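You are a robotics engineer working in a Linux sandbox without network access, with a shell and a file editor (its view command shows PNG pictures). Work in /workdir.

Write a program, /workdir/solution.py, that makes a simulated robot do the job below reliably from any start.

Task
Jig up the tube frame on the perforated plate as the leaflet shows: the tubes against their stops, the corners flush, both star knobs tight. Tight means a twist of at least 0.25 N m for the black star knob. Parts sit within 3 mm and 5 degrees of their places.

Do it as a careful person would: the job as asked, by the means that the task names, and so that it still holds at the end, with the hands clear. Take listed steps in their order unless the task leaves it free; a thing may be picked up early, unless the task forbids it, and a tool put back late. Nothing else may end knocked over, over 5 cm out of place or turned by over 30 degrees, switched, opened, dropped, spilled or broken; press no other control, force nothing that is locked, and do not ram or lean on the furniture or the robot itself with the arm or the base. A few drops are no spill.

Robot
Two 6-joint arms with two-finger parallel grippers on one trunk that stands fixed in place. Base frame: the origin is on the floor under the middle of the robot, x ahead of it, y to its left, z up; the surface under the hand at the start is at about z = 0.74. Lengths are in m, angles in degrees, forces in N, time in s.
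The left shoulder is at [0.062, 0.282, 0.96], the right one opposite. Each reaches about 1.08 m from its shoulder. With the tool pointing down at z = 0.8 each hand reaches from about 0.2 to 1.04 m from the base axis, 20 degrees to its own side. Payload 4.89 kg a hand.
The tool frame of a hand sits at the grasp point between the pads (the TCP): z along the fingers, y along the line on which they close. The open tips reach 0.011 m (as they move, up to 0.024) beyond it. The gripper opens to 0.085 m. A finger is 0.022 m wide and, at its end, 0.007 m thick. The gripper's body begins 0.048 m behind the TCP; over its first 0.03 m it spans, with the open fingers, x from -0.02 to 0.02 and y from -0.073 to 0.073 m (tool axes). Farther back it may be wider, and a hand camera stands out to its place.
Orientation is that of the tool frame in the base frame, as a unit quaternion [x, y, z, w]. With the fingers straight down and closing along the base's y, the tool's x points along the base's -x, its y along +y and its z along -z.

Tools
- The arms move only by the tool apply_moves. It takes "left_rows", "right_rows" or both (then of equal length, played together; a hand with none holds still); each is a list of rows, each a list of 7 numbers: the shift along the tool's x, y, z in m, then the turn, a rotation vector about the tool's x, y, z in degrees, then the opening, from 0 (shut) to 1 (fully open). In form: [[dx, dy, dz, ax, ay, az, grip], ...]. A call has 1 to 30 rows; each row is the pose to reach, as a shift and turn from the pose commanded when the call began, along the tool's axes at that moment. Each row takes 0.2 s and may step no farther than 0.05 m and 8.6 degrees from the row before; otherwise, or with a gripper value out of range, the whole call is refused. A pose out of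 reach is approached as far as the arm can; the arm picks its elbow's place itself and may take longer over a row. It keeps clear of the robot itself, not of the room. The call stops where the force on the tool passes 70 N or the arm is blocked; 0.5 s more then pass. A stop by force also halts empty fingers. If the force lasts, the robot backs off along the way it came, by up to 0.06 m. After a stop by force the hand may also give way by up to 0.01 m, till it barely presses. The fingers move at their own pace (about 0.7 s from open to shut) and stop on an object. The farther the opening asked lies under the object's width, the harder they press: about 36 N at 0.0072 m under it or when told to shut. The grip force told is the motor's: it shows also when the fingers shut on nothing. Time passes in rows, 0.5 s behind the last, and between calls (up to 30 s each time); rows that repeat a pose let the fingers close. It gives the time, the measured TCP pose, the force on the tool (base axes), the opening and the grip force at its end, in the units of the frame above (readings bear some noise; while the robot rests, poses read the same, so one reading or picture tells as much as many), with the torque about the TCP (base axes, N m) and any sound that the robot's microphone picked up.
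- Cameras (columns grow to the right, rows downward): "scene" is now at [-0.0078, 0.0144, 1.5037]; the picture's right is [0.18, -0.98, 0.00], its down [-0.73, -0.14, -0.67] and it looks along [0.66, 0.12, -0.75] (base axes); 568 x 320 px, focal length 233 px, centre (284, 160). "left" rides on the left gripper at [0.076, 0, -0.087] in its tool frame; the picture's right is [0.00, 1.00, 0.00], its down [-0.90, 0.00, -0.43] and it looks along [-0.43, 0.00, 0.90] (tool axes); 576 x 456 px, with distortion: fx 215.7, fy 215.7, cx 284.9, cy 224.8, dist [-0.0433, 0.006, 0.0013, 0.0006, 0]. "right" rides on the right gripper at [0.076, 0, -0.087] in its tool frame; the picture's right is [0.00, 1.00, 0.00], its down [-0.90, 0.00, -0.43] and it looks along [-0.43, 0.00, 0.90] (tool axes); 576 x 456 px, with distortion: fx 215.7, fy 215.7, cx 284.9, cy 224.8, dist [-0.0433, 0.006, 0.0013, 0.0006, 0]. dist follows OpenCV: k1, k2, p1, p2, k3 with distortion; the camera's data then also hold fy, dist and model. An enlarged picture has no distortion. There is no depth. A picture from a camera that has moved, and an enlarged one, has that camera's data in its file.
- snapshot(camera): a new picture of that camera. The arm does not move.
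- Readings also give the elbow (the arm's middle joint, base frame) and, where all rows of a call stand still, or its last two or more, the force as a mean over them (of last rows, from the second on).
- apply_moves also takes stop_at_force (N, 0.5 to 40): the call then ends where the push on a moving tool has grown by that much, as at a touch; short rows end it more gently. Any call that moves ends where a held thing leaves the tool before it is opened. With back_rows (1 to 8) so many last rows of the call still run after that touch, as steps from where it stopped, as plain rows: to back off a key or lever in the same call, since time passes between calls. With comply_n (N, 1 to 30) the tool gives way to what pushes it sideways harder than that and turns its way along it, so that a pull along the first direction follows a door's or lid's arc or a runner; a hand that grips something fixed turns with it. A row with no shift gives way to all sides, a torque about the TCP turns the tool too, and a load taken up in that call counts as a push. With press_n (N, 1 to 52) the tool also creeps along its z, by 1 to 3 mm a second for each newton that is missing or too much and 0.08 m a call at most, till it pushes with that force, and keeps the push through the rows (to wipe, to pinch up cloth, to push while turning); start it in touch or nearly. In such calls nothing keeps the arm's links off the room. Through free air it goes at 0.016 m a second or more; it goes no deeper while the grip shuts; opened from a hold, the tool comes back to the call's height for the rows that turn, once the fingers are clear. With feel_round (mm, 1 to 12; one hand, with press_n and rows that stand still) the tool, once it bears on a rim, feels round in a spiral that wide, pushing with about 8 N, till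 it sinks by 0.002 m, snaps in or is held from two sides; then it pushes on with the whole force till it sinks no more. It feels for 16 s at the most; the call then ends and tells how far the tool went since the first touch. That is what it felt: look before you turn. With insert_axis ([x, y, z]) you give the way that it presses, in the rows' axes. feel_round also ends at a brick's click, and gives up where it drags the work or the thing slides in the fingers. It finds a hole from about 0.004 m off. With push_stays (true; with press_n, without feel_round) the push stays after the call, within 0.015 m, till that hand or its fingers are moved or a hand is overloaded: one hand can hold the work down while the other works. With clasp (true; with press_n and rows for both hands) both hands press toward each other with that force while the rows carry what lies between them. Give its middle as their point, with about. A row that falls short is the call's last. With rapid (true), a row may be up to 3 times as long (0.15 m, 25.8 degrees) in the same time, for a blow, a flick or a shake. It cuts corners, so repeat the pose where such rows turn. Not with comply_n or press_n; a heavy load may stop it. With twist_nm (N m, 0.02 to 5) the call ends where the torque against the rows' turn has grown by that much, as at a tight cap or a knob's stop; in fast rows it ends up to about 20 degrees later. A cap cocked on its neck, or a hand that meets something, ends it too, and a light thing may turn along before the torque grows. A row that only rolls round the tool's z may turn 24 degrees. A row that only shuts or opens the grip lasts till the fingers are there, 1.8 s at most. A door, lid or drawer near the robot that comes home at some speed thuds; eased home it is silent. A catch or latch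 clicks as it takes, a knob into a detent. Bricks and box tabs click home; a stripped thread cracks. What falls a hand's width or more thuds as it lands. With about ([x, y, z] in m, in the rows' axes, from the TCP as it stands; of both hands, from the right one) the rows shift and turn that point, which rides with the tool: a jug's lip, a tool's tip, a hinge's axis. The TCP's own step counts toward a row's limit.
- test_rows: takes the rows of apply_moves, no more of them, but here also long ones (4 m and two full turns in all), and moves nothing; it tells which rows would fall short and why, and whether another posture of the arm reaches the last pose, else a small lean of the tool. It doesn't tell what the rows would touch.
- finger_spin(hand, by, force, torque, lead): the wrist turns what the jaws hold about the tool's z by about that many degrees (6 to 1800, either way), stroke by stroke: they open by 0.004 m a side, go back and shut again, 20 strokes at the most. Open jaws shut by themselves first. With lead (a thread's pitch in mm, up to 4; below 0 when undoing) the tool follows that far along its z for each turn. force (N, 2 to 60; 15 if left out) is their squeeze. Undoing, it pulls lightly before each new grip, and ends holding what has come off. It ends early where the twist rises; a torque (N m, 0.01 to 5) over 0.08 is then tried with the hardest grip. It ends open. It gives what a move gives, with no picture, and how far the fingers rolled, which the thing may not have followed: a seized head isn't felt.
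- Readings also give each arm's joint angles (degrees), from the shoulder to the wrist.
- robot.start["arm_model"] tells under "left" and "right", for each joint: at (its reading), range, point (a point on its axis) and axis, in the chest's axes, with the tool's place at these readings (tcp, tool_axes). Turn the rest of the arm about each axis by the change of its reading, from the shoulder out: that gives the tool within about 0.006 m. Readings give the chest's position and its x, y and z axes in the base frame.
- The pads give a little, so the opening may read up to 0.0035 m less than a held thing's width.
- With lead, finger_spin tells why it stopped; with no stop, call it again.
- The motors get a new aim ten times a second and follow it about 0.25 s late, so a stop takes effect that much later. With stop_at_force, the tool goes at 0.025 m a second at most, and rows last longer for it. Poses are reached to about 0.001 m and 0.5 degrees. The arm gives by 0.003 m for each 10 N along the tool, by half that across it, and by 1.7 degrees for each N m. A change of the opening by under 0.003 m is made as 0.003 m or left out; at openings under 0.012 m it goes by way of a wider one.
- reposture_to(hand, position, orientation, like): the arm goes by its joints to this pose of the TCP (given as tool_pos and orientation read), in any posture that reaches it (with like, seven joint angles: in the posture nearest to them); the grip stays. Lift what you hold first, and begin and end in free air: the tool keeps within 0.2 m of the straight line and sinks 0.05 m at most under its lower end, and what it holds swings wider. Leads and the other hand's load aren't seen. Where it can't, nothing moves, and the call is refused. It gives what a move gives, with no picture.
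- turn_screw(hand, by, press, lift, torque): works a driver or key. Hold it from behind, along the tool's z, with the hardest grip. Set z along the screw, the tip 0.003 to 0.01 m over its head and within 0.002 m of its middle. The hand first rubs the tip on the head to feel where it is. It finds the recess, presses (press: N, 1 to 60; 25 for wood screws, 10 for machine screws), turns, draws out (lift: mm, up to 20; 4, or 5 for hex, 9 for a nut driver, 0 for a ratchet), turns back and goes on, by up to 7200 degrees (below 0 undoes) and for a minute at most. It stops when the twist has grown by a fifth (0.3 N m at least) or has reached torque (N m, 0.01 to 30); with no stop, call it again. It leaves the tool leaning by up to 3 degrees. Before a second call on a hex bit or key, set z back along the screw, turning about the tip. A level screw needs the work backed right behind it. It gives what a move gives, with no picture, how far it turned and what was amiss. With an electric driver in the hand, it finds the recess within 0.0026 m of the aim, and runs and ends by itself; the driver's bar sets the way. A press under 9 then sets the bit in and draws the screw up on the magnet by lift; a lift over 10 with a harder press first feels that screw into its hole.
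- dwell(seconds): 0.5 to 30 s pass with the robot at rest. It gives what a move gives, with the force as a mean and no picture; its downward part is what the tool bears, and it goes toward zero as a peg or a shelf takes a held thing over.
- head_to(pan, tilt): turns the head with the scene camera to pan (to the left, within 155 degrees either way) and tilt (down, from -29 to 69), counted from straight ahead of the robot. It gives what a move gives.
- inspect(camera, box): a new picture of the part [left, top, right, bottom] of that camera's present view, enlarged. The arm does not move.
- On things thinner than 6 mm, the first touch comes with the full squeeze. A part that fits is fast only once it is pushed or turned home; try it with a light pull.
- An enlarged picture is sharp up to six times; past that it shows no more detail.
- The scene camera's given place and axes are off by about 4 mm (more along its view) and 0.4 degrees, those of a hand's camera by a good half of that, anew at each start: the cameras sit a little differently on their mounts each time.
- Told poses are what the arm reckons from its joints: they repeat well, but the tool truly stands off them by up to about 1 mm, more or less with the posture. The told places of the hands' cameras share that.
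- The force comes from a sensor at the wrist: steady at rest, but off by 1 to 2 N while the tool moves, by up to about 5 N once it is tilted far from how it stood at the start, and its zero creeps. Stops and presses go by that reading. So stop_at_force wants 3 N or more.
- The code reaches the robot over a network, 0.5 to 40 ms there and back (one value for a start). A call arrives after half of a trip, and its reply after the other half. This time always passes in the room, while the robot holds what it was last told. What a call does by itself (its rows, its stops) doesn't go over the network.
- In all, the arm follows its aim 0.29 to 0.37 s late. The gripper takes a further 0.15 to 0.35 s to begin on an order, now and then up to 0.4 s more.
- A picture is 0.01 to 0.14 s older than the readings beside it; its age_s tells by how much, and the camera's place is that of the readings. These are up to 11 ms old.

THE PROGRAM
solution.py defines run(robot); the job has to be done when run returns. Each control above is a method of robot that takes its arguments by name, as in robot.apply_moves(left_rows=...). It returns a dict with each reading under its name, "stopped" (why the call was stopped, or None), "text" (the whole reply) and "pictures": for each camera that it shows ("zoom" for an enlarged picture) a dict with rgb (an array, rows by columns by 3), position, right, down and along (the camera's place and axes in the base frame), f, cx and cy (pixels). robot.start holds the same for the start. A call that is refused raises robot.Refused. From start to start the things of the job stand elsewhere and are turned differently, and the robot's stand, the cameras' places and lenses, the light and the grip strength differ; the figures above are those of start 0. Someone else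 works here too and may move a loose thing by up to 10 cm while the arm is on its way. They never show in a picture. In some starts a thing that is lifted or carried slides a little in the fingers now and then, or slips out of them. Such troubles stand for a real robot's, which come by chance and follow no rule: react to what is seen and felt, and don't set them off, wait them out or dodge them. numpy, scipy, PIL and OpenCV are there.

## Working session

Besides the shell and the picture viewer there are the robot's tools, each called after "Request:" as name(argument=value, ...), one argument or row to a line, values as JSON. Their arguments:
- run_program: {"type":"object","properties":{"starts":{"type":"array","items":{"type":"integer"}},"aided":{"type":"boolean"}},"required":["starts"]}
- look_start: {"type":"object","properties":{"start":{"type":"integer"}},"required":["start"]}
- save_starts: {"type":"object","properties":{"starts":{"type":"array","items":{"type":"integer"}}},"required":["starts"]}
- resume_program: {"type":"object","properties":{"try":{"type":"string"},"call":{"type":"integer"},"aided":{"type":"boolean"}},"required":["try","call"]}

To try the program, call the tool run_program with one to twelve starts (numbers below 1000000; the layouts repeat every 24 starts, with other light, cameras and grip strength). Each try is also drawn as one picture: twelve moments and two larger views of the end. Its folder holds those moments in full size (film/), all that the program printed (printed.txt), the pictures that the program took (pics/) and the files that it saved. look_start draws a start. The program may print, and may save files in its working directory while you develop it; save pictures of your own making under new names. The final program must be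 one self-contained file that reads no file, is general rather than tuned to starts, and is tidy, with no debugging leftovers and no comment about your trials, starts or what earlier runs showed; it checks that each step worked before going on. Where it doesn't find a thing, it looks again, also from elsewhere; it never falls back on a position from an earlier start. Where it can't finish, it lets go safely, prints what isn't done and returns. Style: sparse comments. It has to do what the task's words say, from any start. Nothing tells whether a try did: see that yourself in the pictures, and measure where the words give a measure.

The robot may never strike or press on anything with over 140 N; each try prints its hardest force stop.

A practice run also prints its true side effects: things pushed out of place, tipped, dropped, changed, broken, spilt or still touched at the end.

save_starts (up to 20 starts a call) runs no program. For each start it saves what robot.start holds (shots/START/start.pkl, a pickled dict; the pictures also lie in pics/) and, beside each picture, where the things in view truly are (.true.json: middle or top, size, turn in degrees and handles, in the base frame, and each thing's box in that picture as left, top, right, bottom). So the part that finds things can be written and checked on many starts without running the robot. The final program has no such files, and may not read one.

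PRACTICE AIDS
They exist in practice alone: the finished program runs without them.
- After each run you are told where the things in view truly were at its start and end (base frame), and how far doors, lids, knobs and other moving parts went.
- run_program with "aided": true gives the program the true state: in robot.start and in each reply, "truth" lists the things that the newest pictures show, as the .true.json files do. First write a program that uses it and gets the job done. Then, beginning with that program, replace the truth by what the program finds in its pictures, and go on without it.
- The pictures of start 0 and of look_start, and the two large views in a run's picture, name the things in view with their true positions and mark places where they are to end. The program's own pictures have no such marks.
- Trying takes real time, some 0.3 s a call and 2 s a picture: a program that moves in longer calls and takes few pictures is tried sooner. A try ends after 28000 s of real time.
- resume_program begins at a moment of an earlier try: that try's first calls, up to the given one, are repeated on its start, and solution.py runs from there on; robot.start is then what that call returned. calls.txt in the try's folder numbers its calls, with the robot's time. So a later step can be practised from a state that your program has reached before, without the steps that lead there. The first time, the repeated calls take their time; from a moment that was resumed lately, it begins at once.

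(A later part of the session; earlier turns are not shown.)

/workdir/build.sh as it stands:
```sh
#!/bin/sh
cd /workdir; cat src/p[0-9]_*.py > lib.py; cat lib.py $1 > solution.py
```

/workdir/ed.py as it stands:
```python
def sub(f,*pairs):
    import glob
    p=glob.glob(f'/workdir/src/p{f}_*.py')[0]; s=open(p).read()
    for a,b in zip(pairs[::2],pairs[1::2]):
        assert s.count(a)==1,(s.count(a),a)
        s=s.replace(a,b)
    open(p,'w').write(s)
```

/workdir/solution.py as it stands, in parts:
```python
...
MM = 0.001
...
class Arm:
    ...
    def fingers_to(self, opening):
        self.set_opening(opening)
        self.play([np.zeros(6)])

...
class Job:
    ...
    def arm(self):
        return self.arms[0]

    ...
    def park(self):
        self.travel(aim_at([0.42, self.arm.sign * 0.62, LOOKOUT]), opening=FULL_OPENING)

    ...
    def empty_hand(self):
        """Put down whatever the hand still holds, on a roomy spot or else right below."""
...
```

```bash
cd /workdir && cat src/p6_job.py
```

```text
# ---------------------------------------------------------------- the job

WIDE = [108, 0, 468, 285]
LOOKOUT = 1.05
NUDGES = (0, -0.025, 0.025, -0.05, -0.012, 0.012)
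THREAD = 9 * MM
SEATED = 3.5 * MM


def steps():
    """The leaflet's steps: kind, name of the place, and the part's pose in the plate's frame."""
    def at(kind, names, z):
        return [(kind, name, Pose(hole(name) + UP * z * MM)) for name in names]

    return (at("stop", ("B1", "F1", "A3", "G3", "B5", "F5"), -18) + at("pin", ("D2", "D4"), -18)
            + [("long tube", name, Pose([x * MM, 0, 0], rot_z(90))) for name, x in (("B5-F5", 75), ("B1-F1", -75))]
            + [("short tube", name, Pose([0, y * MM, 0])) for name, y in (("A3", 125), ("G3", -125))]
            + at("cross plate", ("D3",), 8) + at("bar", STUDS, 25) + at("ring", STUDS, 37) + at("knob", STUDS, 55))


class Surprise(Exception):
    """Things are not as they were last seen."""


class Unfinished(Exception):
    """The job can't go on."""


def aligned(aim, held, goal):
    """The aim, near this one, that brings a held part (its pose in the tool frame) to the goal."""
    aim, tool = aim.copy(), tool_pose(aim)
    part = tool @ held
    aim[4] -= np.degrees(np.arcsin(np.cross(part.R[:, 2], goal.pose.R[:, 2]) @ tool.R[:, 1]))
    if isinstance(goal.shape, Block):
        aim[3] += wrap(goal.pose.yaw - part.yaw, 180)
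    aim[:3] = goal.pose.p - tool_pose(aim).R @ held.p
    return aim


def around(part, margin):
    skin = part.skin(0.02)
    return np.concatenate([skin + shift for shift in circle(margin, 0, count=8)[0]])


def fit_held(view, load):
    """Two readings of the held part's pose in the tool frame, as gripped and as slid; the likelier comes first."""
    tool, shape = view.tool, load.shape
    pose, pivot = tool @ load.pose, tool.to_world(UP * 0.015)
    across = tool.R[:, 1]
    along = np.cross(across, UP)
    motions = np.array([shift_along(along), shift_along(across), turn_about(UP), shift_along(UP), turn_about(across)])
    doubt = [3, 1, 20 if load.kind == "knob" else 0.5, 3, 5]
    steady, agree = refine([view], shape, pose, motions[:3], doubt[:3], pivot, held=True, reaches=(5, 3, 2, 1.5))
    poses = [moved(pose, motions[4:], [pitch], pivot) for pitch in (0, -2, 2, -5, 5, -9, 9, -14, 14, -20, 20)]
    ends_show = (abs(view.outline(shape, pose, held=True)[3][:, 0]) < 0.7).sum() >= 10
    slid = search([view], shape, poses, (along, UP), (10 * MM * ends_show, 10 * MM), held=True)[0]
    slid, slid_agree = refine([view], shape, slid, motions, doubt, pivot, held=True)
    # Parts slide downward, so any other shift needs stronger evidence.
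    odd = abs((slid.p - pose.p) @ along) + 2 * max(slid.p[2] - pose.p[2], 0)
    poses = (slid, steady) if slid_agree > agree + 0.14 + 0.02 * odd / MM else (steady, slid)
    return [tool.inverse() @ pose for pose in poses]


def between(aims):
    """Closely spaced aims on the straight lines through these."""
    path = []
    for a, b in zip(aims, aims[1:]):
        count = int(max(apart(a, b) / 0.015, apart(a[3:], b[3:]) / 6)) + 2
        path += [a + share * (b - a) for share in np.linspace(0, 1, count)]
    return path


Route = namedtuple("Route", "cost way height end")
BERTHS = ((12 * MM, 0), (6 * MM, 0.3), (2 * MM, 0.6))  # room beside tall things, and its cost


def ways(start, end):
    """The aims on the way to the end: straight there, with no lean on the way, or round a corner."""
    yield [end]
    yield [np.r_[start[:4], 0], np.r_[end[:4], 0], end]
    aside = unit(np.cross(UP, (end - start)[:3]))
    for distance, side, share in product((0.06, 0.12, 0.2), (1, -1), (0.3, 0.7)):
        yield [shifted(start + share * (end - start), side * distance * aside), end]


class Job:
    def __init__(self, robot):
        self.robot = robot
        self.arms = [Arm(robot, side) for side in ("right", "left")]
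        self.bench = None
        self.grasp = self.load = None
        self.goals, self.doubtful, self.tight = [], [], []

    @property
    def arm(self):
        return self.arms[0]

    # -------- moving

    def go(self, *aims, **options):
        stopped = self.arm.move(*aims, **options)
        if stopped:
            raise Surprise(stopped)

    def feel(self, aim, force=8):
        """Go gently straight above the aim and on to it. Gives the reason if the hand was stopped."""
        return self.arm.move(at_height(aim, self.arm.aim[2]), aim, step=4 * MM, stop_at_force=force)

    def travel(self, aim, above=0.0, opening=None):
        """Rise, cross over within reach and as low as is clear, and come to a clear height over the aim."""
        arm = self.arm
        openings = {arm.opening, arm.opening if opening is None else opening}
        body = np.concatenate([hand_points(round(min(w, FULL_OPENING), 3)) for w in openings])
        if self.load:
            body = np.concatenate([body, self.load.skin()])
        solids = self.bench.solids() if self.bench else []

        def route(way, berth, cost):
            path, end = between([arm.aim, *way]), max(clear_height([aim], body, solids, berth), aim[2] + above)
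            sag = 0.1 * self.load.shape.radius if self.load and len(path) > 2 else 0
            height = clear_height(path, body, solids, berth) + sag
            beyond = sum(not arm.reaches(at_height(a, max(height, end))) for a in path[::2] + path[-1:])
            lofty = max(height - max(end, arm.aim[2], STUD_TOP + 0.07), 0) if self.load else 0
            return Route(cost + beyond + lofty + 0.02 * (len(way) > 1), way, height, end)

        routes = (cheapest((route(way, *berth) for way in ways(arm.aim, aim)), 0.03) for berth in BERTHS)
        _, way, cross, end = cheapest(routes, 1)
        step = 0.035 if self.load else 0.047
        if cross > arm.aim[2] + 2 * MM:
            self.go(at_height(arm.aim, cross), step=step, settle=0)
        if opening is not None:
            arm.set_opening(opening)
        if cross > end + 2 * MM or len(way) > 1:
            self.go(*(at_height(a, max(cross, end)) for a in way), step=step, settle=0)
        self.go(at_height(aim, end), step=step, settle=2)

    def park(self):
        self.travel(aim_at([0.42, self.arm.sign * 0.62, LOOKOUT]), opening=FULL_OPENING)

    def use(self, arm):
        if arm is not self.arm:
            self.park()
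            self.arms.reverse()

    def use_for(self, part):
        """Work with the arm that gets best over the part, the present one if it will do. Gives its aim there."""
        point = part.middle + UP * (hover(part) + 0.02)
        aims = {arm: arm.nearest(aim_at(point, arm.easy_yaw(point))) for arm in self.arms}
        self.use(min(aims, key=lambda arm: apart(aims[arm], point)))
        return aims[self.arm]

    def look_from(self, point, yaw=0, lean=0, at=None):
        """A picture, wide or of these points, with the hand at the point or as near to there as it gets."""
        arm = self.arm
        aim = aim_at([max(point[0], 0.38), arm.sign * max(arm.sign * point[1], -0.25), point[2]], yaw, lean)
        self.travel(arm.nearest(aim), opening=FULL_OPENING)
        return self.bench.discount_plate(arm.look(box=WIDE) if at is None else arm.look(at))

    # -------- looking

    def find_bench(self):
        pictures = self.robot.start["pictures"]
        views = [View(pictures["scene"])] + [View(pictures[arm.side], None, arm.tool, arm.opening) for arm in self.arms]
        plate = find_plate(views)
        self.use(self.arms[1])
        for pan, tilt in ((0, 45), (25, 50), (-25, 50), (0, 60)):
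            if plate is None:
                self.park()
                self.robot.head_to(pan=pan, tilt=tilt)
                plate = find_plate([View(self.robot.snapshot(camera="scene")["pictures"]["scene"])])
        if plate is None:
            raise Unfinished("the plate is not in sight")
        self.bench = Bench(plate)

    def calibrate(self):
        views, sign = [], self.arm.sign
        for x, y, z, yaw in ((-0.03, 0.06, 0.2, 0), (-0.05, -0.01, 0.15, -65), (-0.06, 0.06, 0.15, 55),
                             (-0.08, 0, 0.25, -30), (-0.05, 0.1, 0.25, 30)):
            views.append(self.look_from(self.bench.plate.p + [x, sign * y, z], sign * yaw))
            found = calibrate(views, self.bench.plate) if len(views) >= 3 else None
            if found:
                self.arm.mount, self.bench.plate = found
                return
        raise Unfinished("the plate's holes can't be made out")

    def look_round(self, nudge=0.0):
        """Pictures of the whole table, from both hands."""
        views = []
        for arm in list(self.arms):
            self.use(arm)
            if arm.mount is None:
                self.calibrate()
            middle = (0, 0.02) if arm.side == "left" else (0.19, 0.02)
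            for x, y in np.array([middle, (0, 0.24), (0.22, 0.26), (0.22, 0.48), (0, 0.48)]) + nudge:
                views.append(self.look_from([*(self.bench.plate.p[:2] + [x, arm.sign * y]), LOOKOUT]))
        return views

    def take_stock(self):
        views = self.look_round()
        self.bench.take_stock(views)
        self.search(views)

    def study(self, guesses):
        """Look at a spot from four sides. Gives the stray part that lies there, or None."""
        spot = guesses[0].middle
        self.use(self.arms[int(self.arm.sign * spot[1] < -0.1)])
        points = np.concatenate([around(guess, 0.08) for guess in guesses])
        views = [self.look_from([spot[0] + x, spot[1] + y, LOOKOUT - 0.08], at=points)
                 for x, y in ((0.03, 0.12), (0.1, 0), (0.03, -0.12), (-0.06, 0))]
        return self.bench.stray(views, guesses)

    def peek(self, side, kinds):
        """Look in under the plate's edge on one side for parts of these kinds."""
        plate = self.bench.plate
        self.use(self.arms[int(self.arm.sign != side)])
        points = plate.to_world([[x, side * 0.155, z] for x in (-0.15, 0.15) for z in (-0.07, 0.01)])
        stations = plate.to_world([[x, side * 0.27, 0.055] for x in (-0.09, 0, 0.09)])
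        views = [self.look_from(station, -90 * side, 45, points) for station in stations]
        for kind in kinds:
            guesses = self.bench.under_edge(views, kind, side)
            self.bench.loose += filter(None, [self.bench.stray(views, guesses)])

    def look_again(self, nudge):
        """Keep the loose parts that are still where they were, and search for the others."""
        bench = self.bench
        self.empty_hand()
        self.arm.move(at_height(self.arm.aim, max(self.arm.aim[2], LOOKOUT - 0.1)))
        views = self.look_round(nudge)
        bench.loose = [part for part in bench.loose if bench.still_there(views, part)]
        self.search(views)
        self.doubtful = [part for part in bench.placed if isinstance(part.shape, Block)]

    def search(self, views):
        bench = self.bench
        guesses = best_first(guess for kind in COUNTS if bench.missing(kind) for guess in bench.suspects(views, kind))
        for _ in range(4 + 2 * sum(map(bench.missing, COUNTS))):
            if guesses:
                near = [guess for guess in guesses if apart(guess.middle, guesses[0].middle) < 0.04]
                bench.loose += filter(None, [self.study(near[:6])])
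                guesses = [guess for guess in guesses if guess not in near and bench.missing(guess.kind)]
        for side in (1, -1):
            if kinds := list(filter(bench.missing, ("stop", "pin", "ring", "knob"))):
                self.peek(side, kinds)

    def plate_near(self, view, point):
        """The plate's pose by the holes in this view, true at the point; None if too few of them show."""
        bodies = [part.skin(0.02) for part in self.bench.placed]
        if self.load:
            bodies.append(view.tool.to_world(self.load.skin(0.02)))
        view, shape = view.without(bodies), SHAPES["plate"]
        if len(view.outline(shape, self.bench.plate)[0]) < 50:
            return None
        pose = search([view], shape, [self.bench.plate], np.eye(3)[:2], (5 * MM, 5 * MM))[0]
        pose, agree = refine([view], shape, pose, SLIDE_AND_TURN, (5, 5, 0.5), point)
        return pose if agree > 0.3 else None

    def as_seen(self, view, part):
        """Where the arm that took the view reckons a place on the plate to be."""
        plate = self.plate_near(view, part.pose.p)
        if plate is None:
            raise Surprise("the plate's holes don't show")
        return replace(part, pose=plate @ self.bench.plate.inverse() @ part.pose)

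    def look_at(self, part):
        """Update a loose part from close by. Gives the shift from the bench's places to this arm's."""
        view = self.arm.look(around(part, 0.06))
        seen = confirmed(self.bench.clear_view(view, part), part, 6 * MM)
        if seen is None:
            raise Surprise(f"the {part.kind} is no longer there")
        plate = self.plate_near(view, seen.middle) if outside(self.bench.slab, seen.middle) < 0.06 else None
        shift = plate.to_world(self.bench.plate.to_local(seen.middle)) - seen.middle if plate else np.zeros(3)
        part.pose = seen.pose.shifted(-shift)
        return shift

    # -------- handling

    def holding(self):
        return -4 * MM < self.arm.opening - self.grasp.width < 2.5 * MM + self.grasp.slack

    def take(self, plan):
        """Pick the part up. Gives the plan as it stands after a close look, or None if it no longer works."""
        arm, part, misses = self.arm, plan.part, self.bench.misses
        misses.append(plan.pick)
        self.travel(plan.pick, hover(part), plan.grasp.opening)
        shift = self.look_at(part)
        misses.pop()
        plan = Planner(self.bench, [arm], part).transfer(part, plan.goal, plan.grasp.makeshift)
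        if plan is None:
            return None
        pick, self.grasp = shifted(plan.pick, shift), plan.grasp
        misses.append(plan.pick)
        self.travel(pick, opening=plan.grasp.opening)
        if self.feel(pick, 6) and arm.aim[2] > pick[2] + 2 * MM:
            raise Surprise(f"something is in the way of the {part.kind}")
        arm.fingers_to(0)
        pose, out = part.level if isinstance(part.shape, Block) else part.pose, self.bench.way_out(part)
        load = Part(part.kind, arm.tool.inverse() @ pose.shifted(shift))
        if not self.holding() or out.any() and arm.move(shifted(arm.aim, out), step=4 * MM, stop_at_force=15):
            arm.fingers_to(max(plan.grasp.opening, arm.opening + 8 * MM))
            raise Surprise(f"the {part.kind} was missed")
        self.load = load
        misses.pop()
        self.bench.loose.remove(part)
        return plan

    def insert(self, aim, overshoot=4 * MM):
        """Lower the load to the aim, feeling round for the way in if it catches. Tells whether it got there."""
        arm = self.arm
        for last in (False, True):
            self.feel(raised(aim, -overshoot))
            if not self.holding():
                raise Surprise(f"the {self.load.kind} slipped out")
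            if arm.aim[2] < aim[2] + SEATED or last:
                return arm.aim[2] < aim[2] + SEATED
            arm.press_down(np.zeros((3, 6)), feel_round=4)
            aim = at_height(arm.aim, aim[2])

    def lay_tube(self, aim, goal):
        """Lower a tube a little short of its stops, bring it against them and set it down."""
        arm, long = self.arm, goal.kind == "long tube"
        outward = unit((goal.pose.p - self.bench.plate.p) * [1, 1, 0])
        slack, height = (2.7 * MM, 12 * MM) if long else (1.8 * MM, 6 * MM)
        if not self.insert(shifted(raised(aim, height), -slack * outward), overshoot=0):
            return False
        arm.move(shifted(arm.aim, (slack + 2 * MM) * outward), step=MM, stop_at_force=5)
        # Nothing guides a long tube lengthwise, so the hand's drift that way is taken out.
        drift = (arm.aim - aim)[:3] @ goal.axis if long else 0
        self.feel(at_height(shifted(arm.aim, -drift * goal.axis), aim[2] - 4 * MM), 10)
        return arm.aim[2] < aim[2] + SEATED

    def release(self):
        self.load = None
        self.arm.fingers_to(self.grasp.opening)

    def set_down(self, aim, rest):
        """Put the load on the table."""
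        self.travel(aim)
        aim = aligned(aim, fit_held(self.arm.look(box=WIDE), self.load)[0], rest)
        self.feel(raised(aim, -10 * MM), 5)
        self.release()
        self.bench.loose.append(rest.settled(TABLE))

    def fit_in(self, aim, goal):
        """Put the load in its place in the jig."""
        gripped = self.load
        for reading in (0, 1, 0):
            self.travel(aim)
            if not self.holding():
                raise Surprise(f"the {goal.kind} slipped out")
            view = self.arm.look(box=WIDE)
            self.load = Part(goal.kind, fit_held(view, gripped)[reading])
            target = self.as_seen(view, goal)
            aim = aligned(aim, self.load.pose, target)
            self.go(at_height(aim, self.arm.aim[2]), settle=2)
            if self.lay_tube(aim, target) if "tube" in goal.kind else self.insert(aim):
                self.release()
                self.bench.placed.append(goal)
                return
        self.load = gripped
        raise Surprise(f"the {goal.kind} won't go in")

    def drag(self, plan):
        arm, part, shift = self.arm, plan.part, plan.shifts[0]
        self.travel(plan.pick, hover(part), 0.04)
        before = part.middle
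        pick = shifted(plan.pick, self.look_at(part) + part.middle - before)
        self.travel(pick, opening=0.0)
        self.feel(raised(pick, -4 * MM), 5)
        if abs(arm.aim[2] - pick[2]) > 3 * MM:
            raise Surprise(f"the {part.kind} was missed")
        count = int(np.linalg.norm(shift) / (5 * MM)) + 1
        shares = np.clip(np.arange(-2, count + 2) / count, 0, 1)
        arm.press_down(np.outer(shares, np.r_[arm.tool.R.T @ shift, 0, 0, 0]))
        part.pose = part.pose.shifted((arm.aim - pick)[:3] * [1, 1, 0])

    def draw(self, plan):
        arm, part = self.arm, plan.part
        self.travel(backed(plan.pick), opening=plan.opening)
        if self.feel(backed(plan.pick)):
            raise Surprise(f"something is in the way of the {part.kind}")
        arm.move(plan.pick, step=4 * MM, stop_at_force=8)
        arm.fingers_to(0)
        start, caught = arm.aim, arm.opening > 6 * MM
        if caught:
            arm.move(*(shifted(start, shift) for shift in plan.shifts), step=5 * MM, stop_at_force=15)
        part.pose = plan.goal.pose.shifted((arm.aim - start)[:3] * [1, 1, 0] - plan.shifts[-1])
        arm.fingers_to(plan.opening)
        arm.move(backed(arm.aim), step=5 * MM, stop_at_force=15)
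        if not caught:
            raise Surprise(f"the {part.kind} was missed")

    def check(self, goal, aim):
        """Look at a placed part from the aim; if it is off its place, it counts as loose again."""
        self.travel(aim)
        view = self.arm.look(around(goal, 0.07))
        target = self.as_seen(view, goal)
        seen = confirmed(view, target, 5 * MM)
        turned = abs(wrap(seen.pose.yaw - target.pose.yaw, 180)) if seen and isinstance(goal.shape, Block) else 0
        if seen and apart(seen.middle, target.middle) < 2.3 * MM and turned < 3:
            return
        self.bench.placed.remove(goal)
        if seen is None:
            raise Surprise(f"the {goal.kind} is not in its place")
        self.bench.loose.append(replace(seen, pose=goal.pose @ target.pose.inverse() @ seen.pose))

    def empty_hand(self):
        """Put down whatever the hand still holds, on a roomy spot or else right below."""
        if self.load is None:
            return
        arm = self.arm
        arm.play(np.zeros((4, 6)))
        if self.holding():
            part = Part(self.load.kind, arm.tool @ self.load.pose)
            planner = Planner(self.bench, [arm], part)
            for rest in planner.rests(part, attitudes(part.kind, part.tilt), 40):
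                _, aim = planner.aim(arm, self.grasp, rest)
                if aim is not None:
                    with suppress(Surprise):
                        return self.set_down(aim, rest)
                    break
        if self.holding():
            self.feel(at_height(arm.aim, TABLE), 5)
        self.release()

    def step_toward(self, goal):
        """Do one thing toward getting a part to its goal."""
        plan = next_action(self.bench, self.arms, goal)
        if plan is None:
            raise Surprise(f"no {goal.kind} is within reach")
        self.use(plan.arm)
        try:
            if isinstance(plan, Slide):
                self.bench.misses.append(plan.pick)
                return self.draw(plan) if plan.opening else self.drag(plan)
            taken = self.take(plan)
        except Surprise:
            self.bench.loose = [part for part in self.bench.loose if part is not plan.part]
            raise
        if taken and taken.goal is goal:
            self.fit_in(taken.place, goal)
            self.check(goal, raised(self.arm.aim, hover(goal)))
        elif taken:
            self.set_down(taken.place, taken.goal)

    def tighten(self, knob):
        """Screw the knob down in strokes, till it bears a slow twist from a fresh grip."""
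        width, _, lowest = np.array(GRIPS["knob"]) * MM
        opening, top = width + 12 * MM, knob.pose.p + UP * (lowest + tip_reach(width))
        self.use_for(knob)
        arm, easy = self.arm, self.arm.easy_yaw(top)
        start = aim_at(top, easy + 150)
        self.travel(aim_at(top, easy), 0.05, opening)
        start[:2] = self.as_seen(arm.look(box=WIDE), knob).pose.p[:2]
        turned, snug = 0.0, 0
        for _ in range(18):
            # A snug knob can't turn to suit the fingers, so they move on by whole lobes.
            arm.roll(60 * round((arm.aim[3] - easy) / 60) if snug else arm.aim[3] - start[3])
            aim = raised(start, -min(turned / 360 * THREAD_PITCH, THREAD))
            aim[3] = arm.aim[3]
            self.feel(aim)
            arm.fingers_to(0)
            if abs(arm.opening - width) > 4 * MM:
                arm.fingers_to(opening)
                self.bench.placed.remove(knob)
                raise Surprise("a knob is not on its stud")
            before = arm.aim[3]
            if snug:
                stopped = arm.roll(40, step=3, twist_nm=0.38 + max(float(arm.torque[2]), 0))["stopped"]
            else:
                stopped = arm.roll(300, sink=THREAD_PITCH * 300 / 360, step=18, twist_nm=0.15)["stopped"]
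            turned += before - arm.aim[3]
            snug = snug + 1 if stopped or abs(arm.torque[2]) > 0.3 else 0
            arm.fingers_to(opening)
            if snug == 3:
                self.tight.append(knob)
                return
        raise Unfinished("a knob would not get tight")

    def done(self, goal):
        return goal in (self.tight if goal.kind == "knob" else self.bench.placed)

    def proceed(self, goal):
        bench = self.bench
        if self.doubtful and not any(map(perched, bench.loose)):
            part = self.doubtful.pop(0)
            if part in bench.placed and not bench.covered(part):
                self.check(part, self.use_for(part))
        elif goal in bench.placed:
            self.tighten(goal)
        else:
            self.step_toward(goal)

    def work(self):
        self.find_bench()
        self.take_stock()
        self.goals = [Part(kind, self.bench.plate @ pose) for kind, _, pose in steps()]
        tries, surprises = Counter(), 0
        while goal := next((goal for goal in self.goals if not self.done(goal)), None):
            tries[goal] += 1
            if tries[goal] > 30 or surprises > len(NUDGES):
                raise Unfinished(f"a {goal.kind} could not be put in place")
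            try:
                if surprises:
                    self.look_again(NUDGES[surprises - 1])
                self.proceed(goal)
                surprises = 0
            except Surprise as surprise:
                print(f"{surprise}; looking again")
                surprises += 1

    def stand_clear(self):
        self.empty_hand()
        self.park()


def run(robot):
    job = Job(robot)
    for stage in (job.work, job.stand_clear):
        try:
            stage()
        except (Unfinished, Surprise, robot.Refused) as trouble:
            print(f"Stopped: {trouble}")
    left = [f"{kind} at {name}" for (kind, name, _), goal in zip_longest(steps(), job.goals)
            if not (goal and job.done(goal))]
    print("Not done: " + ", ".join(left) if left else "The frame is jigged up and both knobs are tight.")
```

```bash
cd /workdir && python - <<'E'
from ed import sub
sub(6, """        self.empty_hand()
        self.park()
""", """        self.empty_hand()
        if self.arm.grip == 0:
            self.arm.fingers_to(self.arm.opening + 12 * MM)
        self.park()
""")
E
sh build.sh && awk 'length>120' solution.py && python -c "import solution; print('ok')" && cp -r src src_043 && cp solution.py v/solution_043.py && md5sum solution.py && wc -l solution.py && diff v/solution_041.py solution.py; (python -m pyflakes solution.py 2>&1 | head)
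```

```text
ok
191be12c121e98143cc0a462f5a21e5c  solution.py
2015 solution.py
1098c1098
<         count = int(np.ceil(abs(angle) / step))
---
>         count = max(int(np.ceil(abs(angle) / step)), 1)
1938,1940c1938,1940
<         arm = self.arm
<         start = aim_at(top, arm.easy_yaw(top) + 150)
<         self.travel(aim_at(top, arm.easy_yaw(top)), 0.05, opening)
---
>         arm, easy = self.arm, self.arm.easy_yaw(top)
>         start = aim_at(top, easy + 150)
>         self.travel(aim_at(top, easy), 0.05, opening)
1944c1944,1945
<             arm.roll(arm.aim[3] - start[3] if not snug else -60)
---
>             # A snug knob can't turn to suit the fingers, so they move on by whole lobes.
>             arm.roll(60 * round((arm.aim[3] - easy) / 60) if snug else arm.aim[3] - start[3])
1955c1956
<                 stopped = arm.roll(40, step=3, twist_nm=0.38)["stopped"]
---
>                 stopped = arm.roll(40, step=3, twist_nm=0.38 + max(float(arm.torque[2]), 0))["stopped"]
1999a2001,2002
>         if self.arm.grip == 0:
>             self.arm.fingers_to(self.arm.opening + 12 * MM)
python3.13: No module named pyflakes
```

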